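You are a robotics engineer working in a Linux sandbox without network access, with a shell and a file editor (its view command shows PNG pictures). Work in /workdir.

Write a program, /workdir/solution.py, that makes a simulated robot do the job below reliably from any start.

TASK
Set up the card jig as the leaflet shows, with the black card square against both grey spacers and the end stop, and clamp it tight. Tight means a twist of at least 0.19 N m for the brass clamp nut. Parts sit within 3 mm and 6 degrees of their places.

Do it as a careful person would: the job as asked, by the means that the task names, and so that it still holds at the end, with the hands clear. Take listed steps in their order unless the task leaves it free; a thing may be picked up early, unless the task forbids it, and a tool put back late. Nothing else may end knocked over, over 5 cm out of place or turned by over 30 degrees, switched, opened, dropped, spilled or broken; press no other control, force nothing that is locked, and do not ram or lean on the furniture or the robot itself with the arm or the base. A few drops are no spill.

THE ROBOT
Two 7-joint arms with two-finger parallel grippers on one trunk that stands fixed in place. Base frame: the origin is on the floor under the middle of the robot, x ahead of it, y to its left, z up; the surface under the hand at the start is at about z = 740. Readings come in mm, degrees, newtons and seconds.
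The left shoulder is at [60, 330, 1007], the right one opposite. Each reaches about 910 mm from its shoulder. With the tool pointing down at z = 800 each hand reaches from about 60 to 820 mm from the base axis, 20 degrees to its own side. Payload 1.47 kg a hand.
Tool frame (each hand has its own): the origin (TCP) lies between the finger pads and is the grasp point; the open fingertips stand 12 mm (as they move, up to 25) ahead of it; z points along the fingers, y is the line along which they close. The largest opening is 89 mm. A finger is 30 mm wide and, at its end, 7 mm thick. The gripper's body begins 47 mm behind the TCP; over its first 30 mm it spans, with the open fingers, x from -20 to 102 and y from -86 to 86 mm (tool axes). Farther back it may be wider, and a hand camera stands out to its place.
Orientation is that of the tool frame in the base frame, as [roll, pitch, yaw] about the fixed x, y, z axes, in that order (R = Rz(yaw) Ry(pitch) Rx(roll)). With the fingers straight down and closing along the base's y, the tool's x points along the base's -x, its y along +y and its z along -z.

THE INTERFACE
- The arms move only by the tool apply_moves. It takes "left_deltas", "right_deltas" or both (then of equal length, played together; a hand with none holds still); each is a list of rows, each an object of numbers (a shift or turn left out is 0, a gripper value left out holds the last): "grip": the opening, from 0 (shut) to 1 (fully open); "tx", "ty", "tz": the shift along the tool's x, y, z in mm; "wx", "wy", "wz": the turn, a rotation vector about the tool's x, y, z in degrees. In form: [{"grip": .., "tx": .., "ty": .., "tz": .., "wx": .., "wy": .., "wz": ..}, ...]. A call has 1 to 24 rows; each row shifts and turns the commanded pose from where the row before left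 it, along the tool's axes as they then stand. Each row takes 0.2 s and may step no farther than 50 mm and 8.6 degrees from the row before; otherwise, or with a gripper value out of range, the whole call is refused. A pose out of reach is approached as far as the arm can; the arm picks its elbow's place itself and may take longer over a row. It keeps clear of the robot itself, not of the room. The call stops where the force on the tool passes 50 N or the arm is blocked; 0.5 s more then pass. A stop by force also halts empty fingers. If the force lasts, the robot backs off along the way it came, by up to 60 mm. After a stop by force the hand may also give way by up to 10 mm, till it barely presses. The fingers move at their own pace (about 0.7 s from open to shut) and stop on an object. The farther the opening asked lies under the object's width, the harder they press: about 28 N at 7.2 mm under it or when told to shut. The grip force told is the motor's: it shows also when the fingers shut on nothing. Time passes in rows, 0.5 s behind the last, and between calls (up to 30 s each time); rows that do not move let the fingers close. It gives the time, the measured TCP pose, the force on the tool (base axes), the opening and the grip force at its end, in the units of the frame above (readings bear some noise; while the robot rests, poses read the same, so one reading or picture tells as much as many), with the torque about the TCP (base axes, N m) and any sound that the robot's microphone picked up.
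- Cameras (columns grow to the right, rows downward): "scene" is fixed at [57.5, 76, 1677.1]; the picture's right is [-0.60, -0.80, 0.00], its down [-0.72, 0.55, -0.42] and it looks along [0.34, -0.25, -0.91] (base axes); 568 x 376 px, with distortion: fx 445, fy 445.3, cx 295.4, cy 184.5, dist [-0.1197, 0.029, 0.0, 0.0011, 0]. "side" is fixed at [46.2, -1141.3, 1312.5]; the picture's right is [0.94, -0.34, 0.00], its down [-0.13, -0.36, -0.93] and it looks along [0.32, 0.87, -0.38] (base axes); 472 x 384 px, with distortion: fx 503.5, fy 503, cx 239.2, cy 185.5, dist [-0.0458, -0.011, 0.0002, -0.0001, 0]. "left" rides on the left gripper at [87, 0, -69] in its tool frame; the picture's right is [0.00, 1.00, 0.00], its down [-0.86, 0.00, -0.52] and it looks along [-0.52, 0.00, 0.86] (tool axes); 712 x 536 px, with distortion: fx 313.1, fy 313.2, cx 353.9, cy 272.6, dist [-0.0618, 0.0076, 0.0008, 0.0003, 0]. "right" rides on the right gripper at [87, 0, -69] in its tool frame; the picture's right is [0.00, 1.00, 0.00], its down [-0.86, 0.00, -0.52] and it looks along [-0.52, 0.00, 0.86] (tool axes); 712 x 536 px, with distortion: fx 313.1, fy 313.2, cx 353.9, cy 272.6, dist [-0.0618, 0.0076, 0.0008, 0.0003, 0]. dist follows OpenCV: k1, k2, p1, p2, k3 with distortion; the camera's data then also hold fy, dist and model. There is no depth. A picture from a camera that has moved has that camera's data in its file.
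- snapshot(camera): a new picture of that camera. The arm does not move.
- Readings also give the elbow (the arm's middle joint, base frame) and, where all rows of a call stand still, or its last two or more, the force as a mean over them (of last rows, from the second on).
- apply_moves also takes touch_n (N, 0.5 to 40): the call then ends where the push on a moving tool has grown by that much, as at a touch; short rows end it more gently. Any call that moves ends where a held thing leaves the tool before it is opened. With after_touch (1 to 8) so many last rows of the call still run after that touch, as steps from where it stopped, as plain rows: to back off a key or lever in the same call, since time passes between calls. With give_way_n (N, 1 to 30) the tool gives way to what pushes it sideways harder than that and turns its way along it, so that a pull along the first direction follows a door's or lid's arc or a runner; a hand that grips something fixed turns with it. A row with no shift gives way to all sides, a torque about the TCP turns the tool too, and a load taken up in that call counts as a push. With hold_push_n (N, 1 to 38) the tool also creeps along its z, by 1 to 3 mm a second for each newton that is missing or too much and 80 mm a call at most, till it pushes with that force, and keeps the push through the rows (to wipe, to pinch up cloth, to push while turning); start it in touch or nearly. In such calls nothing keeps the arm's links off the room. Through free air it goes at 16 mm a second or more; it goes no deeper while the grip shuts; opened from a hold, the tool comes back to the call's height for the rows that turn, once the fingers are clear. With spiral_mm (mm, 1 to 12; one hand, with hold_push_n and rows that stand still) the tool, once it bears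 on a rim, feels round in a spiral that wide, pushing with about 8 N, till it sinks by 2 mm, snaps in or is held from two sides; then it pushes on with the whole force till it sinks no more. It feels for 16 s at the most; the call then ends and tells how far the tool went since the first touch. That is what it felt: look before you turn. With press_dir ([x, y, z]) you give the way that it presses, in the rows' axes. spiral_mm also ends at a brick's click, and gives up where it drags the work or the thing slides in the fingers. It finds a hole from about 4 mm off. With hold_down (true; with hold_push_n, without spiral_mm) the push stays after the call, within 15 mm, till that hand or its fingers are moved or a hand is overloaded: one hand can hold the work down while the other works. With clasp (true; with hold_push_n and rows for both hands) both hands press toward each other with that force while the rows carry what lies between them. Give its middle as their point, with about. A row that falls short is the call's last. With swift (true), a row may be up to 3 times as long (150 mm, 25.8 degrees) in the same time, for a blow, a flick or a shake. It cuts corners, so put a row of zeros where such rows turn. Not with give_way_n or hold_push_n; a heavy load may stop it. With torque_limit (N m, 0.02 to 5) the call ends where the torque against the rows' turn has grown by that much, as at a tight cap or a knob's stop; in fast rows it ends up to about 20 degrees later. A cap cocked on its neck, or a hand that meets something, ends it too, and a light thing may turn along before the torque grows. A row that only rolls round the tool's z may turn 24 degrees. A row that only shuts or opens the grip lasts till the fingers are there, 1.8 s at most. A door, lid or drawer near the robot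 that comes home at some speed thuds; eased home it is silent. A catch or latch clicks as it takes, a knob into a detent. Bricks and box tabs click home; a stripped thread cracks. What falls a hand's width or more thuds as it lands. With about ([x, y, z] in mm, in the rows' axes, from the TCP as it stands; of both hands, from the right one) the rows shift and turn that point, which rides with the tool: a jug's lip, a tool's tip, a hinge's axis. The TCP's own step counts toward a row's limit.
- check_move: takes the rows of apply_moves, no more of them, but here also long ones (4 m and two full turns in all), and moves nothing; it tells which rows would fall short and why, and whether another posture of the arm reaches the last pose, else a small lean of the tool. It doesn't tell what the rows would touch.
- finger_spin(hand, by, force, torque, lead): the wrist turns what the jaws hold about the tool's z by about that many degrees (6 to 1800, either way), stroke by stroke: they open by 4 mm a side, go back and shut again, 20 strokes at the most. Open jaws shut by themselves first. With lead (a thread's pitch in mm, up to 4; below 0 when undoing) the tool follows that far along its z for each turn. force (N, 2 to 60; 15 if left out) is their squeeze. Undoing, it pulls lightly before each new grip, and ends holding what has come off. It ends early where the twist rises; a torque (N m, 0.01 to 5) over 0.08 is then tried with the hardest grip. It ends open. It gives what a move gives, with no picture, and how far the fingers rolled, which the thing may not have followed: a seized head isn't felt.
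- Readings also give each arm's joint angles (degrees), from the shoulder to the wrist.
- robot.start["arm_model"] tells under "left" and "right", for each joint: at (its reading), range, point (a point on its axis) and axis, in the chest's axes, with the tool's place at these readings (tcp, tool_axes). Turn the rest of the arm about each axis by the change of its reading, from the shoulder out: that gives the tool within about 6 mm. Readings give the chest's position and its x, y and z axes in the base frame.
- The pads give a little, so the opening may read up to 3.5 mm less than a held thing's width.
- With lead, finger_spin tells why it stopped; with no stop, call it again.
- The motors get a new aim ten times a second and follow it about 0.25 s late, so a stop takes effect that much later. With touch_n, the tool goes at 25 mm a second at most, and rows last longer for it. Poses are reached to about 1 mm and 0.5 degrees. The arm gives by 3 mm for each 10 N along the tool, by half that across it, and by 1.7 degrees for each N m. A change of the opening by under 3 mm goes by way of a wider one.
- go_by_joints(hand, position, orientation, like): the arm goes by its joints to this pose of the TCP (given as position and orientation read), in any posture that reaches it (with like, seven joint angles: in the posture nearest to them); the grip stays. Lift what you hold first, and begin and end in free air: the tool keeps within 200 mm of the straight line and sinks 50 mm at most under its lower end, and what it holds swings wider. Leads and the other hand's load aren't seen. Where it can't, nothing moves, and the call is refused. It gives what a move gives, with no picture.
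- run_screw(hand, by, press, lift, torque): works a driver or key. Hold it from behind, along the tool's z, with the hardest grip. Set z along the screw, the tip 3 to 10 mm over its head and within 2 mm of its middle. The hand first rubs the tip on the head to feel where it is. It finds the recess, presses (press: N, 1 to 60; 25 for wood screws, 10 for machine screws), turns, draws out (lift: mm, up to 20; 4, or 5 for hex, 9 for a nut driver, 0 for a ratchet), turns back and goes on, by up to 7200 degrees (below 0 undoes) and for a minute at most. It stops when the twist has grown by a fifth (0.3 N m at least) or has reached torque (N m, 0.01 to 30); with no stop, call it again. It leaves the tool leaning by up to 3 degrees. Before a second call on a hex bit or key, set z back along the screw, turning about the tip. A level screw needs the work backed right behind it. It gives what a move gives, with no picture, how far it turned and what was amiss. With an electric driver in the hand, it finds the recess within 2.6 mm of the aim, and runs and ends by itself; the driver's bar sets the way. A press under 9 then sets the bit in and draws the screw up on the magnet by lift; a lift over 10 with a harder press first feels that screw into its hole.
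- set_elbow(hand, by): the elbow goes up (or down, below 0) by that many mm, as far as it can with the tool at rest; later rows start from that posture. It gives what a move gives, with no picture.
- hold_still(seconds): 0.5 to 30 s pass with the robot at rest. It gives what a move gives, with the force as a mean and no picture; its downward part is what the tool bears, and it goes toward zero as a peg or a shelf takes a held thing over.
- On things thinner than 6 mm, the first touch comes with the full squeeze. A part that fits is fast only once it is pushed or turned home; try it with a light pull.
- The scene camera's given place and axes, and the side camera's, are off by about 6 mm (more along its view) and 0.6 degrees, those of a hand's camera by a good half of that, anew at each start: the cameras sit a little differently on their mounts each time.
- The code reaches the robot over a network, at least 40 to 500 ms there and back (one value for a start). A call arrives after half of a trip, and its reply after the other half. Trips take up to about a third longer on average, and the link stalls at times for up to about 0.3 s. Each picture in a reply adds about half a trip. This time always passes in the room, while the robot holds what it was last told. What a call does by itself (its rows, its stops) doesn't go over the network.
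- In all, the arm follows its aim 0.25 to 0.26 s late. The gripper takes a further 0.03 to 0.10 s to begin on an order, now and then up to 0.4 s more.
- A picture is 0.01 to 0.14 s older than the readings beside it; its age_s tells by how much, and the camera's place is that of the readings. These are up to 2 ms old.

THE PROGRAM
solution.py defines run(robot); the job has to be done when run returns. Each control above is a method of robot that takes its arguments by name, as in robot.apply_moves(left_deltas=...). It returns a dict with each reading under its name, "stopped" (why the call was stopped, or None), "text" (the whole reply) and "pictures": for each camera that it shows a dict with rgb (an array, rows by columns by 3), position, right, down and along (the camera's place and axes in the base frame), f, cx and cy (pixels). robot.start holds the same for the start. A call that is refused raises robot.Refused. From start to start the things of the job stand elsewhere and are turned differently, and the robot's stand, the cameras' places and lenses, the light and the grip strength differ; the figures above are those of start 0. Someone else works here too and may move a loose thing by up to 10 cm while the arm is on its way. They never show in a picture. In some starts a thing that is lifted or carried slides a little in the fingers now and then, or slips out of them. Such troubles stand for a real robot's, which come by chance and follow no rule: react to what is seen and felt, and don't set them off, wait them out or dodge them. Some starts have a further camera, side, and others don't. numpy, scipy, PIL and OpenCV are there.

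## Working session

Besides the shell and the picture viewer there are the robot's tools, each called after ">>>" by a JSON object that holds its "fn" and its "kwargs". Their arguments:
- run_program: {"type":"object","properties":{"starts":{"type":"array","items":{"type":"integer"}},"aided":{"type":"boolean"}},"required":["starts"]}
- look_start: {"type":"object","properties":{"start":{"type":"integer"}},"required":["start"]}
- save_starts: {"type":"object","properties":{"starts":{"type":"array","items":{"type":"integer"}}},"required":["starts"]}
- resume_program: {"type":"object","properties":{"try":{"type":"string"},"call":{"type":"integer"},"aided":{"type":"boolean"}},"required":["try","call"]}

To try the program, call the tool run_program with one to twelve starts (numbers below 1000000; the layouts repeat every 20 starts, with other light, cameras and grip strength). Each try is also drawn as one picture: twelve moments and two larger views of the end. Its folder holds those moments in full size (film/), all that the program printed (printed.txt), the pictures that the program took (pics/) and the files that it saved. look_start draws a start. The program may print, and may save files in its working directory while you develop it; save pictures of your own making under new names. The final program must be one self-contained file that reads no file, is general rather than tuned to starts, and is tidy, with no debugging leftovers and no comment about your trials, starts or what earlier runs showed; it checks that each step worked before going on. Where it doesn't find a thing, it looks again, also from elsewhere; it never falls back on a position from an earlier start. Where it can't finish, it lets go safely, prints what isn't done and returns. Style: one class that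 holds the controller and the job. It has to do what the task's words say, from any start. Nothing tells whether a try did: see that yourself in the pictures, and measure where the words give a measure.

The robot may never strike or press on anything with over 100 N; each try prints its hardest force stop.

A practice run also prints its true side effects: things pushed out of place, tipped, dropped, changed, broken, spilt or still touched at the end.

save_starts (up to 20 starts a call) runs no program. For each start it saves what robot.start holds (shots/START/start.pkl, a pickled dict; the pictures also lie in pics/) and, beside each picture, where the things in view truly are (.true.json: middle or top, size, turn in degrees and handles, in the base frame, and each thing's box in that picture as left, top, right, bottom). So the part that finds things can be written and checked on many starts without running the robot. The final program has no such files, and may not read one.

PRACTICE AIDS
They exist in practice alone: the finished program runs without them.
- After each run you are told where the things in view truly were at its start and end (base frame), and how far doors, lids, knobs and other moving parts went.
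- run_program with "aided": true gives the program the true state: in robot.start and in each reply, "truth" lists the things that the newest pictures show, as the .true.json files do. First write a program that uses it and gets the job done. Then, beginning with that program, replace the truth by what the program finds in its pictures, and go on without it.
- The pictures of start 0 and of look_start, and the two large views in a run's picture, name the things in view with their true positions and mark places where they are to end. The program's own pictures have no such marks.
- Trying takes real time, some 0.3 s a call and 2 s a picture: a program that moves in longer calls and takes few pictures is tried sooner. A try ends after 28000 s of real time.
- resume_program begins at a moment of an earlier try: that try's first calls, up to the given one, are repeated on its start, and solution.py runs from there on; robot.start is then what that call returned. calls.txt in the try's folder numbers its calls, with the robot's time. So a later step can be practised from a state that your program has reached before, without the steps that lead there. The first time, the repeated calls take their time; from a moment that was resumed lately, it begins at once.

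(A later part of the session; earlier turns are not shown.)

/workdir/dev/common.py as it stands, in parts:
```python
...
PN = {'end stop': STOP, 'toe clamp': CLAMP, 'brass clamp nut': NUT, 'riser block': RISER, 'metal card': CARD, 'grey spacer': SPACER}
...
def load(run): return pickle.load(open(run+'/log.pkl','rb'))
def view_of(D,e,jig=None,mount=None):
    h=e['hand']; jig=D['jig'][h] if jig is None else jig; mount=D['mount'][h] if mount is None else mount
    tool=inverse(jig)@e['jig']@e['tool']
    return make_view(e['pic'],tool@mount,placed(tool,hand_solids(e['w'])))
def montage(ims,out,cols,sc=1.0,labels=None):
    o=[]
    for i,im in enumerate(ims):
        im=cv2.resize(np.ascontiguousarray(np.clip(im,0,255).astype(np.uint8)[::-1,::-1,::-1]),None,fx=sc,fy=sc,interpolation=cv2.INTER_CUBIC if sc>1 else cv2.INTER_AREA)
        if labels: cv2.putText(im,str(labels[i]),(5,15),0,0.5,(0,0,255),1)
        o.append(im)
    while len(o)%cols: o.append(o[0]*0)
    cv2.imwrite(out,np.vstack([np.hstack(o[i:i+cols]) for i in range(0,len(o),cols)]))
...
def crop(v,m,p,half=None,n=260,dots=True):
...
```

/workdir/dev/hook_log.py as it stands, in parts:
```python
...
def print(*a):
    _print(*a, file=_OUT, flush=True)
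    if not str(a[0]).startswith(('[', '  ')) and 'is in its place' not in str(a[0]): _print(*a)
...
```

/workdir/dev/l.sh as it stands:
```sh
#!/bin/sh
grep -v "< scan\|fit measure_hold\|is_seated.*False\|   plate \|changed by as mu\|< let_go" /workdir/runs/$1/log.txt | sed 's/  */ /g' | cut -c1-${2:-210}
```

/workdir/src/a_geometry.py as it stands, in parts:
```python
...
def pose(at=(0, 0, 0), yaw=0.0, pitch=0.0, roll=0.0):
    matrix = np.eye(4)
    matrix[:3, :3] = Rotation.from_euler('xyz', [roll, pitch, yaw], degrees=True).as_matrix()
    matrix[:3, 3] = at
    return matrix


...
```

>>> {"fn": "run_program", "kwargs": {"starts": [66,56,49,50,53,54,55,57,58,59], "aided": true}}

```text
start 66: the program ran to its end; ended at 755 s after 273 calls; force stops 0; side effects: none; picture: runs/013_start66/film.png
truly, at the start (base frame, mm): riser block middle [637.0, 49.0, 750.0], turned 179.0 degrees; end stop middle [524.0, -119.0, 758.0], turned 145.0 degrees; grey spacer middle [656.0, 336.0, 748.0], turned -143.0 degrees; grey spacer middle [666.0, 256.0, 748.0], turned 176.0 degrees; metal card middle [563.0, 145.0, 760.0], turned -90.0 degrees; toe clamp middle [636.0, -63.0, 745.0], turned -89.0 degrees; brass clamp nut middle [592.0, -153.0, 755.0], turned -33.0 degrees; steel flange nut middle [447.0, 515.0, 755.0], turned -90.0 degrees; suction arm middle [512.0, 603.0, 761.0], turned 0.0 degrees; jig plate middle [523.0, -1.0, 771.0], turned -90.0 degrees; card jig board middle [515.0, -5.0, 751.0], turned -90.0 degrees; suction head leaflet middle [507.0, 836.0, 851.0], turned -90.0 degrees; steel flange nut middle [447.0, 455.0, 755.0], turned -90.0 degrees; suction cup middle [447.0, 395.0, 759.0], turned -90.0 degrees; flange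 stand middle [537.0, 438.0, 787.0], turned -90.0 degrees; suction head board middle [515.0, 425.0, 755.0], turned -90.0 degrees
truly, at the end (base frame, mm): riser block middle [520.0, 7.0, 766.0], turned 90.0 degrees; end stop middle [573.0, 6.0, 770.0], turned -90.0 degrees; grey spacer middle [492.0, 49.0, 768.0], turned 157.0 degrees; grey spacer middle [548.0, 49.0, 768.0], turned -109.0 degrees; metal card middle [521.0, 8.0, 772.0], turned -90.0 degrees; toe clamp middle [520.0, -47.0, 770.0], turned -90.0 degrees; brass clamp nut middle [520.0, -43.0, 788.0], turned -40.0 degrees; suction cup middle [447.0, 395.0, 759.0], turned -90.0 degrees; guide bush middle [447.0, 335.0, 758.0], turned -90.0 degrees; steel flange nut middle [447.0, 455.0, 755.0], turned -90.0 degrees; flange disc middle [465.0, 250.0, 752.0], turned -80.0 degrees; steel flange nut middle [447.0, 515.0, 755.0], turned -90.0 degrees; suction head board middle [515.0, 425.0, 755.0], turned -90.0 degrees; flange stand middle [537.0, 438.0, 787.0], turned -90.0 degrees; cup stem middle [555.0, 295.0, 770.0], turned -90.0 degrees; hose fitting middle [555.0, 235.0, 765.0], turned -90.0 degrees
truly, parts that move: amber laser shield slides from 0 (shut) to 165 (open) mm: 165 at the start, 165 to 165 on the way, 165 at the end
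The card is square and clamped tight.
SUMMARY seated 7 plate [0. 0. 0. 0. 0. 0.]

start 56: the program ran to its end; ended at 760 s after 276 calls; force stops 0; side effects: none; picture: runs/013_start56/film.png
truly, at the start (base frame, mm): riser block middle [438.0, 40.0, 754.0], turned -88.0 degrees; end stop middle [460.0, -245.0, 758.0], turned -95.0 degrees; grey spacer middle [618.0, 200.0, 748.0], turned 168.0 degrees; grey spacer middle [604.0, 58.0, 748.0], turned -88.0 degrees; metal card middle [513.0, 45.0, 760.0], turned -90.0 degrees; toe clamp middle [574.0, -270.0, 749.0], turned 114.0 degrees; brass clamp nut middle [367.0, -160.0, 755.0], turned -127.0 degrees; cup stem middle [505.0, 195.0, 770.0], turned -90.0 degrees; hose fitting middle [505.0, 135.0, 765.0], turned -90.0 degrees; guide bush middle [397.0, 235.0, 758.0], turned -90.0 degrees; flange disc middle [415.0, 150.0, 752.0], turned -80.0 degrees; suction cup middle [397.0, 295.0, 759.0], turned -90.0 degrees; card jig leaflet middle [742.0, -111.0, 864.0], turned -90.0 degrees; suction head board middle [465.0, 325.0, 755.0], turned -90.0 degrees; flange stand middle [487.0, 338.0, 787.0], turned -90.0 degrees; steel flange nut middle [397.0, 355.0, 755.0], turned -90.0 degrees
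truly, at the end (base frame, mm): riser block middle [470.0, -94.0, 766.0], turned -90.0 degrees; end stop middle [523.0, -93.0, 770.0], turned -90.0 degrees; grey spacer middle [442.0, -51.0, 768.0], turned 80.0 degrees; grey spacer middle [498.0, -51.0, 768.0], turned -4.0 degrees; metal card middle [471.0, -92.0, 772.0], turned -90.0 degrees; toe clamp middle [470.0, -147.0, 770.0], turned -90.0 degrees; brass clamp nut middle [470.0, -143.0, 788.0], turned -95.0 degrees; suction cup middle [397.0, 295.0, 759.0], turned -90.0 degrees; steel flange nut middle [397.0, 355.0, 755.0], turned -90.0 degrees; guide bush middle [397.0, 235.0, 758.0], turned -90.0 degrees; steel flange nut middle [397.0, 415.0, 755.0], turned -90.0 degrees; flange stand middle [487.0, 338.0, 787.0], turned -90.0 degrees; suction head board middle [465.0, 325.0, 755.0], turned -90.0 degrees; cup stem middle [505.0, 195.0, 770.0], turned -90.0 degrees; suction arm middle [462.0, 503.0, 761.0], turned 0.0 degrees; flange disc middle [415.0, 150.0, 752.0], turned -80.0 degrees
The card is square and clamped tight.
SUMMARY seated 7 plate [0. 0. 0. 0. 0. 0.]

start 49: the program ran to its end; ended at 637 s after 265 calls; force stops 0; side effects: none; picture: runs/013_start49/film.png
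truly, at the start (base frame, mm): riser block middle [340.0, 48.0, 754.0], turned 14.0 degrees; end stop middle [268.0, -268.0, 758.0], turned 85.0 degrees; grey spacer middle [513.0, 130.0, 748.0], turned 4.0 degrees; grey spacer middle [500.0, 80.0, 748.0], turned -22.0 degrees; metal card middle [413.0, 45.0, 760.0], turned -90.0 degrees; toe clamp middle [330.0, -245.0, 753.0], turned 51.0 degrees; brass clamp nut middle [268.0, -108.0, 755.0], turned -158.0 degrees; cup stem middle [405.0, 195.0, 770.0], turned -90.0 degrees; hose fitting middle [405.0, 135.0, 765.0], turned -90.0 degrees; guide bush middle [297.0, 235.0, 758.0], turned -90.0 degrees; flange stand middle [387.0, 338.0, 787.0], turned -90.0 degrees; suction cup middle [297.0, 295.0, 759.0], turned -90.0 degrees; flange disc middle [315.0, 150.0, 752.0], turned -80.0 degrees; suction head board middle [365.0, 325.0, 755.0], turned -90.0 degrees; steel flange nut middle [297.0, 355.0, 755.0], turned -90.0 degrees; steel flange nut middle [297.0, 415.0, 755.0], turned -90.0 degrees
truly, at the end (base frame, mm): riser block middle [370.0, -93.0, 766.0], turned -90.0 degrees; end stop middle [423.0, -93.0, 770.0], turned 90.0 degrees; grey spacer middle [343.0, -51.0, 768.0], turned -70.0 degrees; grey spacer middle [398.0, -50.0, 768.0], turned 58.0 degrees; metal card middle [371.0, -92.0, 772.0], turned -90.0 degrees; toe clamp middle [370.0, -146.0, 770.0], turned -90.0 degrees; brass clamp nut middle [370.0, -143.0, 788.0], turned -136.0 degrees; flange stand middle [387.0, 338.0, 787.0], turned -90.0 degrees; suction cup middle [297.0, 295.0, 759.0], turned -90.0 degrees; steel flange nut middle [297.0, 355.0, 755.0], turned -90.0 degrees; guide bush middle [297.0, 235.0, 758.0], turned -90.0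 degrees; steel flange nut middle [297.0, 415.0, 755.0], turned -90.0 degrees; suction head board middle [365.0, 325.0, 755.0], turned -90.0 degrees; cup stem middle [405.0, 195.0, 770.0], turned -90.0 degrees; suction arm middle [362.0, 503.0, 761.0], turned 0.0 degrees; flange disc middle [315.0, 150.0, 752.0], turned -80.0 degrees
The card is square and clamped tight.
SUMMARY seated 7 plate [0. 0. 0. 0. 0. 0.]

start 50: the program ran to its end; ended at 438 s after 230 calls; force stops 0; side effects: none; picture: runs/013_start50/film.png
truly, at the start (base frame, mm): riser block middle [409.0, 97.0, 754.0], turned -88.0 degrees; end stop middle [446.0, -209.0, 758.0], turned 68.0 degrees; grey spacer middle [607.0, 318.0, 748.0], turned -147.0 degrees; grey spacer middle [615.0, 201.0, 748.0], turned -89.0 degrees; metal card middle [513.0, 95.0, 760.0], turned -90.0 degrees; toe clamp middle [539.0, -206.0, 759.0], turned -18.0 degrees; brass clamp nut middle [378.0, 18.0, 755.0], turned -176.0 degrees; suction cup middle [397.0, 345.0, 759.0], turned -90.0 degrees; flange stand middle [487.0, 388.0, 787.0], turned -90.0 degrees; guide bush middle [397.0, 285.0, 758.0], turned -90.0 degrees; cup stem middle [505.0, 245.0, 770.0], turned -90.0 degrees; steel flange nut middle [397.0, 405.0, 755.0], turned -90.0 degrees; suction head board middle [465.0, 375.0, 755.0], turned -90.0 degrees; steel flange nut middle [397.0, 465.0, 755.0], turned -90.0 degrees; hose fitting middle [505.0, 185.0, 765.0], turned -90.0 degrees; flange disc middle [415.0, 200.0, 752.0], turned -80.0 degrees
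truly, at the end (base frame, mm): riser block middle [470.0, -43.0, 766.0], turned -90.0 degrees; end stop middle [523.0, -43.0, 770.0], turned 90.0 degrees; grey spacer middle [442.0, 0.0, 768.0], turned 143.0 degrees; grey spacer middle [498.0, 0.0, 768.0], turned -9.0 degrees; metal card middle [471.0, -42.0, 772.0], turned -90.0 degrees; toe clamp middle [541.0, -202.0, 755.0], turned -6.0 degrees; brass clamp nut middle [378.0, 18.0, 755.0], turned -176.0 degrees; suction cup middle [397.0, 345.0, 759.0], turned -90.0 degrees; guide bush middle [397.0, 285.0, 758.0], turned -90.0 degrees; steel flange nut middle [397.0, 405.0, 755.0], turned -90.0 degrees; steel flange nut middle [397.0, 465.0, 755.0], turned -90.0 degrees; flange stand middle [487.0, 388.0, 787.0], turned -90.0 degrees; flange disc middle [415.0, 200.0, 752.0], turned -80.0 degrees; suction head board middle [465.0, 375.0, 755.0], turned -90.0 degrees; cup stem middle [505.0, 245.0, 770.0], turned -90.0 degrees; hose fitting middle [505.0, 185.0, 765.0], turned -90.0 degrees
truly, parts that move: amber laser shield slides from 0 (shut) to 165 (open) mm: 165 at the start, 165 to 165 on the way, 165 at the end
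Not finished: the toe clamp was not found. Still to do: toe clamp, brass nut, clamping.
SUMMARY seated 5 plate [0. 0. 0. 0. 0. 0.]

start 53: the program ran to its end; ended at 678 s after 271 calls; force stops 0; side effects: none; picture: runs/013_start53/film.png
truly, at the start (base frame, mm): riser block middle [359.0, 47.0, 754.0], turned -88.0 degrees; end stop middle [403.0, -218.0, 758.0], turned 16.0 degrees; grey spacer middle [561.0, 206.0, 748.0], turned 17.0 degrees; grey spacer middle [551.0, 104.0, 748.0], turned -154.0 degrees; metal card middle [463.0, 45.0, 760.0], turned -90.0 degrees; toe clamp middle [467.0, -233.0, 759.0], turned 101.0 degrees; brass clamp nut middle [557.0, -142.0, 747.0], turned 68.0 degrees; jig plate middle [422.0, -101.0, 771.0], turned -90.0 degrees; card jig board middle [415.0, -105.0, 751.0], turned -90.0 degrees; card jig leaflet middle [685.0, -105.0, 864.0], turned -90.0 degrees; cup stem middle [455.0, 195.0, 770.0], turned -90.0 degrees; hose fitting middle [455.0, 135.0, 765.0], turned -90.0 degrees; flange disc middle [365.0, 150.0, 752.0], turned -80.0 degrees; guide bush middle [347.0, 235.0, 758.0], turned -90.0 degrees; suction cup middle [347.0, 295.0, 759.0], turned -90.0 degrees; suction head board middle [415.0, 325.0, 755.0], turned -90.0 degrees
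truly, at the end (base frame, mm): riser block middle [420.0, -94.0, 766.0], turned -90.0 degrees; end stop middle [473.0, -94.0, 770.0], turned -90.0 degrees; grey spacer middle [392.0, -51.0, 768.0], turned 36.0 degrees; grey spacer middle [448.0, -51.0, 768.0], turned -72.0 degrees; metal card middle [421.0, -92.0, 772.0], turned -90.0 degrees; toe clamp middle [420.0, -147.0, 770.0], turned -90.0 degrees; brass clamp nut middle [420.0, -143.0, 788.0], turned -20.0 degrees; suction cup middle [347.0, 295.0, 759.0], turned -90.0 degrees; steel flange nut middle [347.0, 355.0, 755.0], turned -90.0 degrees; guide bush middle [347.0, 235.0, 758.0], turned -90.0 degrees; flange stand middle [437.0, 338.0, 787.0], turned -90.0 degrees; steel flange nut middle [347.0, 415.0, 755.0], turned -90.0 degrees; suction head board middle [415.0, 325.0, 755.0], turned -90.0 degrees; cup stem middle [455.0, 195.0, 770.0], turned -90.0 degrees; suction arm middle [412.0, 503.0, 761.0], turned 0.0 degrees; flange disc middle [365.0, 150.0, 752.0], turned -80.0 degrees
The card is square and clamped tight.
SUMMARY seated 7 plate [-0.1 -0.1  0.   0.   0.   0.1]

start 54: the program ran to its end; ended at 632 s after 252 calls; force stops 0; side effects: none; picture: runs/013_start54/film.png
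truly, at the start (base frame, mm): riser block middle [430.0, -50.0, 754.0], turned 59.0 degrees; end stop middle [460.0, -345.0, 758.0], turned -95.0 degrees; grey spacer middle [608.0, 125.0, 748.0], turned -32.0 degrees; grey spacer middle [606.0, 60.0, 748.0], turned -19.0 degrees; metal card middle [513.0, -55.0, 760.0], turned -90.0 degrees; toe clamp middle [574.0, -345.0, 749.0], turned -124.0 degrees; brass clamp nut middle [586.0, -257.0, 747.0], turned 12.0 degrees; jig plate middle [472.0, -201.0, 771.0], turned -90.0 degrees; card jig board middle [465.0, -205.0, 751.0], turned -90.0 degrees; guide bush middle [397.0, 135.0, 758.0], turned -90.0 degrees; flange disc middle [415.0, 50.0, 752.0], turned -80.0 degrees; cup stem middle [505.0, 95.0, 770.0], turned -90.0 degrees; suction cup middle [397.0, 195.0, 759.0], turned -90.0 degrees; hose fitting middle [505.0, 35.0, 765.0], turned -90.0 degrees; card jig leaflet middle [728.0, -213.0, 864.0], turned -89.0 degrees; steel flange nut middle [397.0, 255.0, 755.0], turned -90.0 degrees
truly, at the end (base frame, mm): riser block middle [469.0, -192.0, 766.0], turned 90.0 degrees; end stop middle [522.0, -193.0, 770.0], turned -90.0 degrees; grey spacer middle [442.0, -150.0, 768.0], turned -99.0 degrees; grey spacer middle [498.0, -150.0, 768.0], turned 72.0 degrees; metal card middle [470.0, -191.0, 772.0], turned -90.0 degrees; toe clamp middle [469.0, -246.0, 770.0], turned -90.0 degrees; brass clamp nut middle [469.0, -243.0, 788.0], turned 20.0 degrees; steel flange nut middle [397.0, 315.0, 755.0], turned -90.0 degrees; steel flange nut middle [397.0, 255.0, 755.0], turned -90.0 degrees; suction arm middle [462.0, 403.0, 761.0], turned 0.0 degrees; suction cup middle [397.0, 195.0, 759.0], turned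 -90.0 degrees; flange stand middle [487.0, 238.0, 787.0], turned -90.0 degrees; suction head board middle [465.0, 225.0, 755.0], turned -90.0 degrees; guide bush middle [397.0, 135.0, 758.0], turned -90.0 degrees; cup stem middle [505.0, 95.0, 770.0], turned -90.0 degrees; suction head leaflet middle [457.0, 636.0, 851.0], turned -90.0 degrees
The card is square and clamped tight.
SUMMARY seated 7 plate [0. 0. 0. 0. 0. 0.]

start 55: the program ran to its end; ended at 592 s after 239 calls; force stops 0; side effects: none; picture: runs/013_start55/film.png
truly, at the start (base frame, mm): riser block middle [459.0, 47.0, 754.0], turned -88.0 degrees; end stop middle [518.0, -252.0, 758.0], turned 71.0 degrees; grey spacer middle [648.0, 227.0, 748.0], turned 9.0 degrees; grey spacer middle [653.0, 102.0, 748.0], turned 138.0 degrees; metal card middle [563.0, 45.0, 760.0], turned -90.0 degrees; toe clamp middle [645.0, -110.0, 745.0], turned -69.0 degrees; brass clamp nut middle [425.0, -146.0, 755.0], turned -1.0 degrees; jig plate middle [522.0, -101.0, 771.0], turned -90.0 degrees; card jig board middle [515.0, -105.0, 751.0], turned -90.0 degrees; flange disc middle [465.0, 150.0, 752.0], turned -80.0 degrees; guide bush middle [447.0, 235.0, 758.0], turned -90.0 degrees; hose fitting middle [555.0, 135.0, 765.0], turned -90.0 degrees; cup stem middle [555.0, 195.0, 770.0], turned -90.0 degrees; suction cup middle [447.0, 295.0, 759.0], turned -90.0 degrees; steel flange nut middle [447.0, 355.0, 755.0], turned -90.0 degrees; card jig leaflet middle [785.0, -105.0, 864.0], turned -90.0 degrees
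truly, at the end (base frame, mm): riser block middle [520.0, -93.0, 766.0], turned -90.0 degrees; end stop middle [572.0, -93.0, 770.0], turned 90.0 degrees; grey spacer middle [492.0, -51.0, 768.0], turned -74.0 degrees; grey spacer middle [548.0, -51.0, 768.0], turned -144.0 degrees; metal card middle [520.0, -92.0, 772.0], turned -90.0 degrees; toe clamp middle [520.0, -146.0, 770.0], turned -90.0 degrees; brass clamp nut middle [520.0, -143.0, 788.0], turned 24.0 degrees; suction cup middle [447.0, 295.0, 759.0], turned -90.0 degrees; steel flange nut middle [447.0, 355.0, 755.0], turned -90.0 degrees; guide bush middle [447.0, 235.0, 758.0], turned -90.0 degrees; steel flange nut middle [447.0, 415.0, 755.0], turned -90.0 degrees; flange stand middle [537.0, 338.0, 787.0], turned -90.0 degrees; suction head board middle [515.0, 325.0, 755.0], turned -90.0 degrees; flange disc middle [465.0, 150.0, 752.0], turned -80.0 degrees; suction arm middle [512.0, 503.0, 761.0], turned 0.0 degrees; cup stem middle [555.0, 195.0, 770.0], turned -90.0 degrees
The card is square and clamped tight.
SUMMARY seated 7 plate [0. 0. 0. 0. 0. 0.]

start 57: the program ran to its end; ended at 830 s after 352 calls; force stops 0; side effects: none; picture: runs/013_start57/film.png
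truly, at the start (base frame, mm): riser block middle [309.0, -53.0, 754.0], turned -88.0 degrees; end stop middle [302.0, -329.0, 758.0], turned 32.0 degrees; grey spacer middle [514.0, 183.0, 748.0], turned -51.0 degrees; grey spacer middle [496.0, 57.0, 748.0], turned -81.0 degrees; metal card middle [413.0, -55.0, 760.0], turned -90.0 degrees; toe clamp middle [483.0, -352.0, 749.0], turned -158.0 degrees; brass clamp nut middle [407.0, -345.0, 755.0], turned 75.0 degrees; cup stem middle [405.0, 95.0, 770.0], turned -90.0 degrees; hose fitting middle [405.0, 35.0, 765.0], turned -90.0 degrees; flange disc middle [315.0, 50.0, 752.0], turned -80.0 degrees; guide bush middle [297.0, 135.0, 758.0], turned -90.0 degrees; flange stand middle [387.0, 238.0, 787.0], turned -90.0 degrees; suction head board middle [365.0, 225.0, 755.0], turned -90.0 degrees; metal card middle [619.0, 91.0, 742.0], turned -90.0 degrees; suction cup middle [297.0, 195.0, 759.0], turned -90.0 degrees; metal card middle [618.0, 90.0, 740.0], turned -90.0 degrees
truly, at the end (base frame, mm): riser block middle [371.0, -193.0, 766.0], turned -90.0 degrees; end stop middle [423.0, -193.0, 770.0], turned 90.0 degrees; grey spacer middle [342.0, -150.0, 768.0], turned -125.0 degrees; grey spacer middle [398.0, -151.0, 768.0], turned -3.0 degrees; metal card middle [371.0, -192.0, 772.0], turned -90.0 degrees; toe clamp middle [370.0, -247.0, 770.0], turned -90.0 degrees; brass clamp nut middle [407.0, -345.0, 755.0], turned 75.0 degrees; steel flange nut middle [297.0, 315.0, 755.0], turned -90.0 degrees; suction arm middle [362.0, 403.0, 761.0], turned 0.0 degrees; flange stand middle [387.0, 238.0, 787.0], turned -90.0 degrees; steel flange nut middle [297.0, 255.0, 755.0], turned -90.0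 degrees; suction cup middle [297.0, 195.0, 759.0], turned -90.0 degrees; suction head board middle [365.0, 225.0, 755.0], turned -90.0 degrees; guide bush middle [297.0, 135.0, 758.0], turned -90.0 degrees; cup stem middle [405.0, 95.0, 770.0], turned -90.0 degrees; suction head leaflet middle [357.0, 636.0, 851.0], turned -90.0 degrees
Not finished: the brass nut lies where neither hand can take it. Still to do: brass nut, clamping.
SUMMARY seated 6 plate [0. 0. 0. 0. 0. 0.]

start 58: the program ran to its end; ended at 732 s after 261 calls; force stops 0; side effects: none; picture: runs/013_start58/film.png
truly, at the start (base frame, mm): riser block middle [451.0, 5.0, 754.0], turned 79.0 degrees; end stop middle [510.0, -295.0, 758.0], turned -95.0 degrees; grey spacer middle [649.0, 223.0, 748.0], turned 115.0 degrees; grey spacer middle [653.0, 19.0, 748.0], turned 159.0 degrees; metal card middle [563.0, -5.0, 760.0], turned -90.0 degrees; toe clamp middle [639.0, -167.0, 745.0], turned -97.0 degrees; brass clamp nut middle [600.0, -319.0, 755.0], turned 99.0 degrees; flange disc middle [465.0, 100.0, 752.0], turned -80.0 degrees; guide bush middle [447.0, 185.0, 758.0], turned -90.0 degrees; cup stem middle [555.0, 145.0, 770.0], turned -90.0 degrees; hose fitting middle [555.0, 85.0, 765.0], turned -90.0 degrees; suction cup middle [447.0, 245.0, 759.0], turned -90.0 degrees; jig plate middle [522.0, -151.0, 771.0], turned -90.0 degrees; card jig board middle [515.0, -155.0, 751.0], turned -90.0 degrees; suction head board middle [515.0, 275.0, 755.0], turned -90.0 degrees; steel flange nut middle [447.0, 305.0, 755.0], turned -90.0 degrees
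truly, at the end (base frame, mm): riser block middle [521.0, -143.0, 766.0], turned 90.0 degrees; end stop middle [573.0, -143.0, 770.0], turned -89.0 degrees; grey spacer middle [492.0, -101.0, 768.0], turned 38.0 degrees; grey spacer middle [548.0, -101.0, 768.0], turned -137.0 degrees; metal card middle [521.0, -138.0, 774.0], turned -89.0 degrees; toe clamp middle [520.0, -197.0, 770.0], turned -90.0 degrees; brass clamp nut middle [520.0, -193.0, 788.0], turned 159.0 degrees; steel flange nut middle [447.0, 305.0, 755.0], turned -90.0 degrees; steel flange nut middle [447.0, 365.0, 755.0], turned -90.0 degrees; suction cup middle [447.0, 245.0, 759.0], turned -90.0 degrees; guide bush middle [447.0, 185.0, 758.0], turned -90.0 degrees; flange stand middle [537.0, 288.0, 787.0], turned -90.0 degrees; suction arm middle [512.0, 453.0, 761.0], turned 0.0 degrees; suction head board middle [515.0, 275.0, 755.0], turned -90.0 degrees; flange disc middle [465.0, 100.0, 752.0], turned -80.0 degrees; cup stem middle [555.0, 145.0, 770.0], turned -90.0 degrees
The black card slipped out of the fingers.
The card is square and clamped tight.
SUMMARY seated 7 plate [0. 0. 0. 0. 0. 0.]

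start 59: the program ran to its end; ended at 338 s after 168 calls; force stops 0; side effects: none; picture: runs/013_start59/film.png
truly, at the start (base frame, mm): riser block middle [447.0, 12.0, 754.0], turned 90.0 degrees; end stop middle [527.0, -319.0, 758.0], turned 99.0 degrees; grey spacer middle [649.0, 235.0, 748.0], turned 105.0 degrees; grey spacer middle [653.0, 63.0, 748.0], turned 14.0 degrees; metal card middle [563.0, -5.0, 760.0], turned -90.0 degrees; toe clamp middle [627.0, -299.0, 749.0], turned -164.0 degrees; brass clamp nut middle [425.0, -101.0, 755.0], turned 30.0 degrees; jig plate middle [522.0, -151.0, 771.0], turned -90.0 degrees; card jig board middle [515.0, -155.0, 751.0], turned -90.0 degrees; guide bush middle [447.0, 185.0, 758.0], turned -90.0 degrees; suction cup middle [447.0, 245.0, 759.0], turned -90.0 degrees; cup stem middle [555.0, 145.0, 770.0], turned -90.0 degrees; flange disc middle [465.0, 100.0, 752.0], turned -80.0 degrees; steel flange nut middle [447.0, 305.0, 755.0], turned -90.0 degrees; hose fitting middle [555.0, 85.0, 765.0], turned -90.0 degrees; flange stand middle [537.0, 288.0, 787.0], turned -90.0 degrees
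truly, at the end (base frame, mm): riser block middle [520.0, -143.0, 766.0], turned 90.0 degrees; end stop middle [573.0, -143.0, 770.0], turned -90.0 degrees; grey spacer middle [491.0, -102.0, 768.0], turned 11.0 degrees; grey spacer middle [548.0, -102.0, 768.0], turned 88.0 degrees; metal card middle [515.0, -156.0, 772.0], turned -79.0 degrees; toe clamp middle [627.0, -299.0, 749.0], turned -164.0 degrees; brass clamp nut middle [425.0, -101.0, 755.0], turned 30.0 degrees; steel flange nut middle [447.0, 305.0, 755.0], turned -90.0 degrees; steel flange nut middle [447.0, 365.0, 755.0], turned -90.0 degrees; suction cup middle [447.0, 245.0, 759.0], turned -90.0 degrees; guide bush middle [447.0, 185.0, 758.0], turned -90.0 degrees; flange stand middle [537.0, 288.0, 787.0], turned -90.0 degrees; suction arm middle [512.0, 453.0, 761.0], turned 0.0 degrees; suction head board middle [515.0, 275.0, 755.0], turned -90.0 degrees; flange disc middle [465.0, 100.0, 752.0], turned -80.0 degrees; cup stem middle [555.0, 145.0, 770.0], turned -90.0 degrees
The black card slipped out of the fingers.
Not finished: the black card lies where neither hand can take it. Still to do: black card, toe clamp, brass nut, clamping.
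SUMMARY seated 4 plate [0. 0. 0. 0. 0. 0.]
```

```bash
cd /workdir; for r in 58 59; do echo == $r; dev/l.sh 013_start$r 200 | sed -n '/end stop is in its/,$p' | grep -v "is_seated\|card_gap grey\|card_gap end" | head -42; done
```

```text
== 58
The end stop is in its place.
[363 c149] < inspect black card [ 40.5 145.1 -0. ] -> ([ 40.7 145.3 0.3 -0. -0. -0. ], (view, view))
[363 c149] < plan black card [ 40.7 145.3 0.3 -0. -0. -0. ] -> {part=black card hand=right held=[ -0. 0. 18.8 180. 0. 180. ] across=54.00 room=7 cost=110.50 target=[-3.5 2.5 17.4 0. 0. 0. ]}
[370 c151] fit take black card [ 41.4 145.3 0.4 -0. -0.1 -0.1] 0.98 moved [ 0.6 0. 0. -0. -0.1 -0. ] pic 34
[376 c154] < take -> True held [ -0. 0. 18.4 180. 0.1 180. ] w 53.90
 call 157 apply_moves ['move', 'travel', '_travel2'] {'stopped': 'stopped in row 3 (right hand): the held thing left the tool; the comma'} F [-0.8, -0.4, -0.3] w 0.3
[383 c157] !! travel failed right [ -3.5 2.5 47.8 180. -0.1 180. ] at [ -3.8 4.3 47.8 179.9 -0.1 -179.8] (-30.40, 30.70, 54.90, 120.50, -35.00, 46.40, -134.20) stretch 420.62 wrist 21.45
[383 c157] < lay_card -> False [-3.8 4.3 29.3 0.1 0. 0.2]
[383 c157] > give_up_hold
The black card slipped out of the fingers.
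[386 c159] < give_up_hold -> None
[399 c165] < inspect black card [-3.8 4.3 12.4] -> ([-4. 7.6 14.1 4.1 -0.8 2.1], (view, view))
The black card is in its place.
[409 c168] fit card_gap black card [-4. 7.5 14.1 4.1 -0.8 2.1] 1.00 moved [-0. -0.1 -0. 0. 0. 0. ] pic 37
[409 c168] gaps (-1.46, 0.57, 1.76)
[427 c178] fit card_gap black card [-2.9 11.1 12.6 0. -0. 2.7] 0.57 moved [-0.9 3.1 0.2 0. -0. 2.7] pic 38
[427 c178] gaps (-4.18, -1.26, 0.51)
[443 c188] fit card_gap black card [-1.5 11.8 12.5 -0. -0. -1.5] 0.44 moved [ 0.5 3.8 0.1 -0. -0. -1.5] pic 39
[447 c191] fit card_gap black card [-2.5 12.9 12.6 -0. -0. 1.3] 0.80 moved [-0.5 4.9 0.2 -0. -0. 1.3] pic 40
[447 c191] gaps (-5.12, -3.78, 0.43)
[459 c197] < inspect toe clamp [116.3 -16.7 -15.3] -> ([115.9 -16.7 -15.1 0. -12. -96.8], (view, view))
[459 c197] < plan toe clamp [115.9 -16.7 -15.1 0. -12. -96.8] -> {part=toe clamp hand=right held=[ 0. 0. 29.5 180. 0. -0. ] across=22.00 room=3.50 cost=22.04 target=[ -2.5 -45.9 10.5 0. 0. -90. ]}
[475 c201] fit take toe clamp [116. -17.2 -15.2 0. -12. -96.8] 1.00 moved [ 0.3 0. -0.1 0. 0. 0. ] pic 43
[482 c205] < take -> True held [ -0.2 0. 28.7 180. -0.2 0. ] w 21.90
[488 c209] < measure_hold -> True [ 0. 0. 29.1 180. -0.8 -0.1] pic 44
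[497 c213] < push_on_pins -> True [ -2.4 -46. 10.1 -0. 0.5 -89.8]
[501 c216] fit place toe clamp [ -2.6 -46. 10.5 0. 0.8 -89.8] 0.91 moved [ 0. -0.2 -0. 0. 0.2 -0. ] pic 45
The toe clamp is in its place.
[517 c223] < inspect brass nut [ 77. -168.3 -4.6] -> ([ 76.7 -168.7 -5. 0. 0. -0.4], (view, view))
[517 c223] < plan brass nut [ 76.7 -168.7 -5. 0. 0. -0.4] -> {part=brass nut hand=right held=[ 0. -0. 22.9 180. 0. 165. ] across=24.00 room=7 cost=1.07 target=[ -2.5 -42.5 28. 0. 0. 75. ]}
[523 c225] fit take brass nut [ 77.1 -168.7 -4.7 0. 0. 1.7] 0.97 moved [ 0.3 -0. -0. 0. 0. 0. ] pic 48
[529 c228] < take -> True held [ -0.6 0. 22.5 180. 0.2 165.4] w 22.80
[541 c232] < measure_hold -> True [ 0.2 0.1 22. -179.9 -0.3 165.4] pic 49
[546 c234] < push_on_pins -> True [ -3.1 -43.2 34.8 -0.1 -0.1 75.1]
[549 c237] fit place brass nut [ -3. -43.2 34.8 -0.1 0.1 75.1] 0.94 moved [ 0.1 -0.1 -0. 0. 0.1 -0. ] pic 50
The brass nut is in its place.
[561 c241] fit card_gap black card [-2.6 13.3 12.7 0. -0. 1.3] 0.54 moved [-0.1 0.4 0.1 0. -0. -0. ] pic 51
[565 c244] fit card_gap black card [-2.5 13.1 12.7 -0. -0. 1.3] 0.72 moved [-0. 0.2 0.2 -0. -0. -0. ] pic 52
[565 c244] gaps (-5.07, -3.86, 0.07)
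 call 251 finger_spin ['g', 'run', 'run'] {'fingers rolled': 1140.0, 'strokes': 7} F [-0.7, -0.5, 0.6] w 35.1
 call 252 finger_spin ['g', 'run', 'run'] {'stopped': 'the twist at the wrist rose to the torque asked for', 'fingers rolled': 1033.0, 'strokes': 8} F [0.3, 1.1, 0.3] w 35.1
[716 c255] fit tighten brass nut [ -2.7 -42.8 27.7 0. -0. -0. ] 0.85 moved [-0.2 -0.3 -0.3 0. -0. -0. ] pic 53
== 59
The end stop is in its place.
[294 c149] < inspect black card [ 40.3 144.4 -0.5] -> ([ 40.3 145.4 0.2 -0. 0. -0. ], (view, view))
[294 c149] < plan black card [ 40.3 145.4 0.2 -0. 0. -0. ] -> {part=black card hand=right held=[ -0. 0. 18.8 180. 0. 180. ] across=54.00 room=7 cost=110.50 target=[-3.5 2.5 17.4 0. 0. 0. ]}
[299 c151] fit take black card [ 40.7 145.7 0.2 -0. 0. -0.1] 0.98 moved [ 0.3 0.1 -0. -0. 0. -0. ] pic 33
[305 c155] < take -> True held [ 1.1 0. 18.5 180. -0.2 -180. ] w 54.10
 call 158 apply_moves ['move', 'travel', '_travel2'] {'stopped': 'stopped in row 1 (right hand): the held thing left the tool; the comma'} F [-0.6, 0.1, 0.6] w 0.0
[310 c158] !! travel failed right [ -2.5 2.5 47.9 180. 0.2 -180. ] at [ -2.3 3.6 70.6 -179.9 -0.1 179.6] (-20.00, 21.40, 43.60, 120.70, -20.60, 45.50, -143.30) stretch 420.57 wrist 21.62
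[310 c158] < lay_card -> False [-3.5 3.5 52.1 -0.1 0.3 -0.4]
[310 c158] > give_up_hold
The black card slipped out of the fingers.
[313 c160] < give_up_hold -> None
[324 c166] < inspect black card [-3.5 3.5 12.4] -> ([ -7.4 -5.9 12.1 0. -0. -169.3], (view, view))
[324 c166] < plan black card [ -7.4 -5.9 12.1 0. -0. -169.3] -> {part=black card hand=right held=[ -0. 0. 18.8 180. 0. -0. ] across=54.00 room=7 cost=232.17 target=[ -3.5 2.5 17.4 0. 0. 180. ]}
[324 c166] > rearrange black card [ -7.4 -5.9 12.1 0. -0. -169.3]
[324 c166] < plan black card [ -7.4 -5.9 12.1 0. -0. -169.3] -> {part=black card hand=right held=[ -0. 0. 18.8 180. 0. -0. ] across=54.00 room=7 cost=232.77 target=[-50. 140. -8.6 0. 0. 180. ]}
Not finished: the black card lies where neither hand can take it. Still to do: black card, toe clamp, brass nut, clamping.
[338 c168] end; real 677.17 cpu 116.51 pictures 36
SUMMARY seated 4 plate [0. 0. 0. 0. 0. 0.]
```

View /workdir/runs/013_start58/film.png

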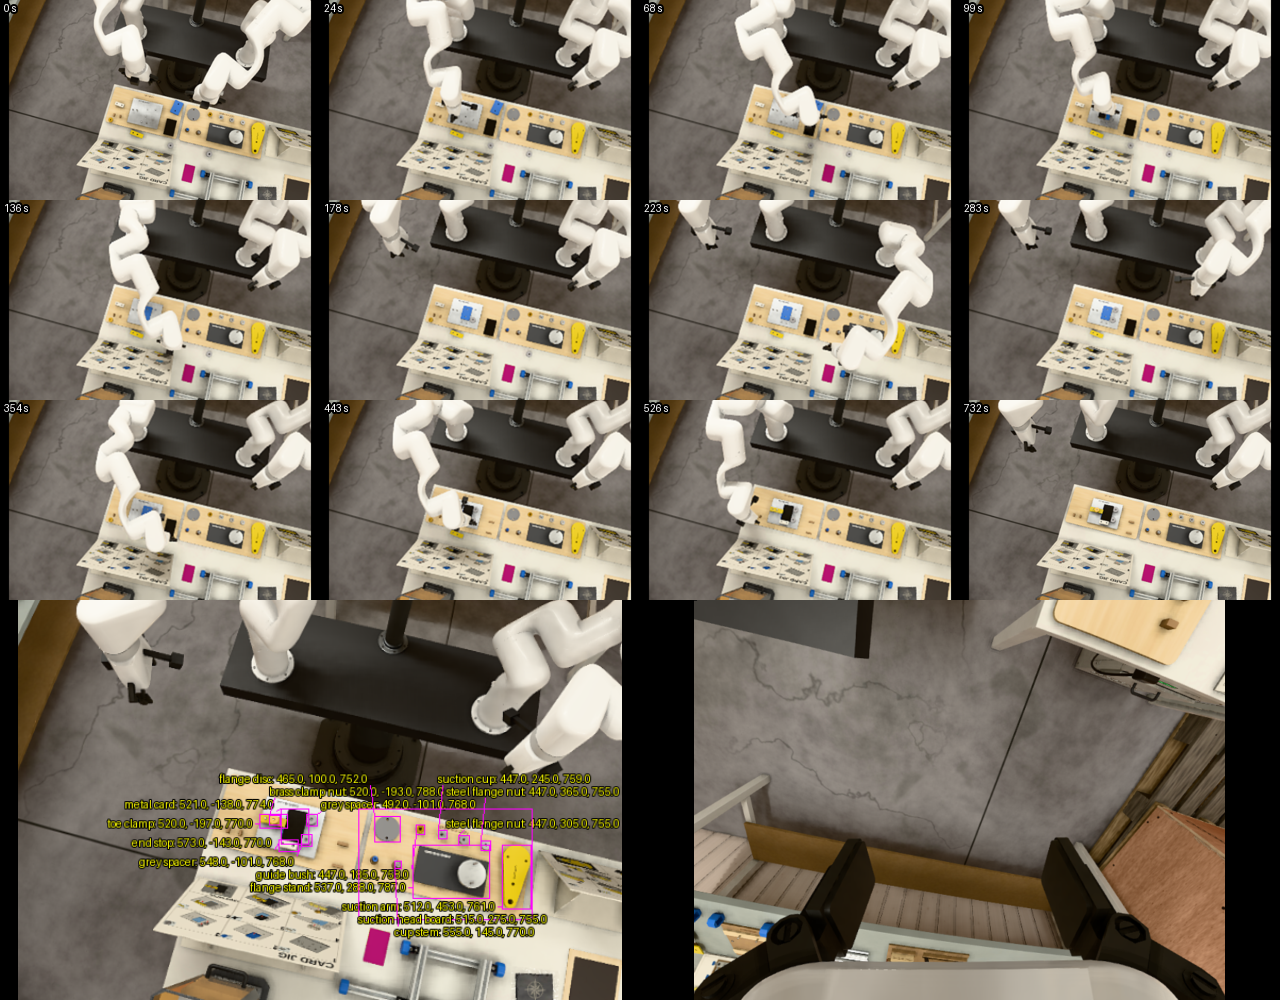

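```bash
cd /workdir && dev/l.sh 013_start50 220 | sed -n '/black card is in its/,$p' | grep -v "is_seated\|card_gap grey\|card_gap end" | head -32; echo; dev/l.sh 013_start57 220 | sed -n '/toe clamp is in its/,$p' | head -20; grep -h "gaps" runs/013_start*/log.txt | cut -c1-60 | sed 's/  */ /g' | awk '{printf "%s %s %s | ", $4,$5,$6}'
```

```text
The black card is in its place.
[332 c171] fit card_gap black card [-3.6 2.4 12.2 -0.1 -0.4 0.1] 1.00 moved [ 0.2 0. -0.1 0. -0. -0.1] pic 35
[332 c171] gaps (5.18, 4.87, 1.08)
[348 c181] fit card_gap black card [-1.7 9. 12.4 -0. -0. -0.5] 0.97 moved [ 0.3 1. 0. -0. -0. -0.5] pic 36
[348 c181] gaps (-0.58, -0.83, 0.20)
 call 184 go_by_joints right [1.5, -39.9, -13.9, 136.2, -9.0, 83.2, -129.4] -> [-1.4, 3.2, 36.5, 115.0, -2.4, 62.5, -137.2]
[362 c190] < inspect toe clamp [ 67.6 -158.2 -4. ] -> None
[406 c216] < inspect toe clamp [ 69.1 -147.6 -5.4] -> None
Not finished: the toe clamp was not found. Still to do: toe clamp, brass nut, clamping.
[438 c230] end; real 866.84 cpu 141.97 pictures 51
SUMMARY seated 5 plate [0. 0. 0. 0. 0. 0.]

The toe clamp is in its place.
 call 257 go_by_joints right [20.2, -37.8, -45.4, 124.6, -26.2, 84.6, -114.1] -> [-6.7, 2.9, 29.8, 115.3, -1.8, 62.3, -138.1]
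[598 c263] < inspect brass nut [ 33.8 -144. -5.9] -> ([ 34.2 -143.9 -5. -0. 0. -0.3], (view, view))
[598 c263] < plan brass nut [ 34.2 -143.9 -5. -0. 0. -0.3] -> {part=brass nut hand=right held=[ 0. 0. 24.9 164.5 4.1 104.4] across=24.00 room=7 cost=134.19 target=[ -2.5 -42.5 28. 0. 0. 75. ]}
[598 c263] > rearrange brass nut [ 34.2 -143.9 -5. -0. 0. -0.3]
[598 c263] < plan brass nut [ 34.2 -143.9 -5. -0. 0. -0.3] -> {part=brass nut hand=right held=[ -0. 0. 22.9 -177.9 7.7 -164.9] across=24.00 room=7 cost=130.39 target=[-50. 140. -2. 0. 0. 0.]}
[612 c266] fit take brass nut [ 34.1 -144.2 -5.1 -0. 0. -0.5] 0.92 moved [-0.1 -0.2 0. -0. 0. 0. ] pic 49
[618 c269] < take -> False held [ -0. 0. 22.9 -177.9 7.7 -164.9] w 38.40
[618 c269] < rearrange -> None
[636 c276] < inspect brass nut [ 34.2 -143.9 -5. ] -> ([ 34.1 -144.2 -5. -0. 0. 1.6], (view, view))
[636 c276] < plan brass nut [ 34.1 -144.2 -5. -0. 0. 1.6] -> {part=brass nut hand=right held=[ 0. 0. 24.9 164.5 4.1 104.4] across=24.00 room=7 cost=134.98 target=[ -2.5 -42.5 28. 0. 0. 75. ]}
[636 c276] > rearrange brass nut [ 34.1 -144.2 -5. -0. 0. 1.6]
[636 c276] < plan brass nut [ 34.1 -144.2 -5. -0. 0. 1.6] -> {part=brass nut hand=right held=[ 0. 0. 22.9 173.1 4. 119.8] across=24.00 room=7 cost=130.91 target=[-50. 140. -2. 0. 0. 60.]}
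[644 c278] fit take brass nut [ 34.4 -143.8 -5.1 0. 0. 2.2] 0.94 moved [0.3 0.3 0. 0. 0. 0. ] pic 52
[653 c283] < take -> False held [ 0. 0. 22.9 173.1 4. 119.8] w 37.60
[653 c283] < rearrange -> None
[662 c289] < inspect brass nut [ 34.1 -144.2 -5. ] -> ([ 33.9 -143.9 -5. 0. 0. -91.2], (view, view))
[662 c289] < plan brass nut [ 33.9 -143.9 -5. 0. 0. -91.2] -> {part=brass nut hand=right held=[ -0. 0. 22.9 -174.3 -5.6 -45.3] across=24.00 room=7 cost=135.59 target=[ -2.5 -42.5 28. 0. 0. -120. ]}
[662 c289] > rearrange brass nut [ 33.9 -143.9 -5. 0. 0. -91.2]
[662 c289] < plan brass nut [ 33.9 -143.9 -5. 0. 0. -91.2] -> {part=brass nut hand=right held=[ -0. 0. 22.9 -174.3 -5.6 -45.3] across=24.00 room=7 cost=130.23 target=[ -50. 140. -2. 0. 0. -120.]}
(3.80, 4.81, 1.56) | (-0.31, -0.83, 0.01) | (-0.28, -0.72, 0.20) | (-0.30, -0.92, 0.05) | (5.18, 4.87, 1.08) | (-0.58, -0.83, 0.20) | (5.67, 5.69, 1.74) | (-0.85, -0.98, 0.28) | (-0.94, -0.99, 0.16) | (-0.84, -0.98, 0.26) | (3.96, 3.78, 2.11) | (-0.86, -0.42, 0.09) | (-0.85, -0.22, 0.21) | (-0.90, -0.34, 0.08) | (5.10, 4.71, 1.60) | (-1.02, -0.97, 0.30) | (-0.94, -0.83, 0.41) | (-0.81, -0.74, 0.45) | (6.20, 5.73, 0.89) | (-0.60, -0.42, 0.22) | (-0.59, -0.37, 0.23) | (-0.53, -0.36, 0.18) | (5.97, 5.96, 2.09) | (-0.41, -0.14, 0.69) | (-0.65, -0.16, 0.33) | (-1.46, 0.57, 1.76) | (-4.18, -1.26, 0.51) | (-5.12, -3.78, 0.43) | (-5.07, -3.86, 0.07) | (-5.16, -4.06, 0.36) | (5.57, 6.11, 2.20) | (-0.64, -0.12, 0.36) | (-0.74, -0.21, 0.26) | (-0.71, -0.16, 0.24) | 
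```

```bash
cd /workdir && cat > dev/pv.py <<'E'
# pv.py RUN out.png idx... : pictures of a run, cropped round a truth name or whole
exec(open('/workdir/dev/common.py').read())
D=load('/workdir/runs/'+sys.argv[1]); ims=[];labs=[]
name=sys.argv[2]
for i in map(int,sys.argv[3:]):
    e=D['log'][i]; v=view_of(D,e)
    if name=='-': ims.append(cv2.resize(v.image,None,fx=.6,fy=.6,interpolation=cv2.INTER_AREA)); labs.append(i); continue
    ts=[t for t in e['truth'] if t['name']==name]
    if not ts: continue
    t=ts[0]; m=inverse(D['jig'][e['hand']])@pose(t['centre'])
    print(i,e['by'],t['centre'],t['yaw'],t['tilt'],t['size'],m[:3,3])
    ims.append(crop(v,m,PN[name],half=70,n=400,dots=False)); labs.append(i)
montage(ims,'/workdir/dev/o.png',3,1.0,labs)
E
python dev/pv.py 013_start57 'brass clamp nut' -1 -2 -3; cp dev/o.png dev/o1.png; grep -n "scan.*pic" runs/013_start50/log.txt | tail -14 | sed 's/  */ /g' | cut -c1-200
```

```text
-1 ['look_at', 'inspect', 'g', 'locate'] [407.0, -345.0, 755.0] 75.0 0 [24.0, 23.0, 14.0] [  34.38 -144.5    -4.23]
-2 ['look_at', 'inspect', 'g', 'locate'] [407.0, -345.0, 755.0] 75.0 0 [24.0, 23.0, 14.0] [  34.38 -144.5    -4.23]
-3 ['take', 'g', 'rearrange', 'g'] [407.0, -345.0, 755.0] 75.0 0 [24.0, 23.0, 14.0] [  34.38 -144.5    -4.23]
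131:[357 c187] < scan -> () pic 37 ((ss nut, [-94.9 68.1 -5.6]))
132:[362 c190] < scan -> () pic 38 ((ss nut, [-94.9 68.1 -5.6]))
134:[366 c193] < scan -> () pic 39 ((ss nut, [-94.9 68.1 -5.6]))
135:[371 c196] < scan -> () pic 40 ((ss nut, [-94.4 68.4 -5.2]))
136:[376 c199] < scan -> () pic 41 ((ss nut, [-94.4 68.4 -5.2]))
137:[385 c203] < scan -> () pic 42 ((ss nut, [-94.4 68.4 -5.2]))
138:[389 c206] < scan -> () pic 43 ((ss nut, [-94.5 68.7 -4.6]))
139:[396 c210] < scan -> ([ 69.1 -147.6 -5.4 -14.9 2.2 -6.2]) pic 44 (( clamp, [ 69.1 -147.6 -5.4]), (ss nut, [-94.5 68.7 -4.6]))
140:[401 c213] < scan -> () pic 45 ((ss nut, [-94.5 68.7 -4.6]))
141:[406 c216] < scan -> () pic 46 ((ss nut, [-94.5 68.7 -4.6]))
143:[412 c219] < scan -> () pic 47 ((ss nut, [-94.5 68.7 -4.6]))
144:[423 c223] < scan -> () pic 48 ((ss nut, [-94.5 68.7 -4.6]))
145:[428 c226] < scan -> () pic 49 ((ss nut, [-94.5 68.7 -4.6]))
146:[435 c229] < scan -> () pic 50 ((ss nut, [-94.5 68.7 -4.6]))
```

```bash
cd /workdir && python dev/pv.py 013_start50 'toe clamp' 0 1 37 38 44 45; python - <<'E'
import cv2,numpy as np
a=cv2.imread('/workdir/dev/o1.png'); b=cv2.imread('/workdir/dev/o.png'); cv2.imwrite('/workdir/dev/o.png',np.vstack([a,b]))
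E
```

```text
0 ['look_at', 'ready', 'run', 'run'] [539.0, -206.0, 759.0] -18.0 2 [69.0, 22.0, 21.0] [  67.06 -155.36   -1.52]
1 ['look_at', 'ready', 'run', 'run'] [539.0, -206.0, 759.0] -18.0 2 [69.0, 22.0, 21.0] [  67.06 -155.36   -1.52]
37 ['look_at', 'inspect', 'g', 'locate'] [541.0, -202.0, 755.0] -6.0 52 [69.0, 22.0, 21.0] [  69.05 -151.36   -5.52]
38 ['look_at', 'inspect', 'g', 'locate'] [541.0, -202.0, 755.0] -6.0 52 [69.0, 22.0, 21.0] [  69.05 -151.36   -5.52]
44 ['look_at', 'locate', 'place', 'run'] [541.0, -202.0, 755.0] -6.0 52 [69.0, 22.0, 21.0] [  69.05 -151.36   -5.52]
45 ['look_at', 'inspect', 'g', 'locate'] [541.0, -202.0, 755.0] -6.0 52 [69.0, 22.0, 21.0] [  69.05 -151.36   -5.52]
```

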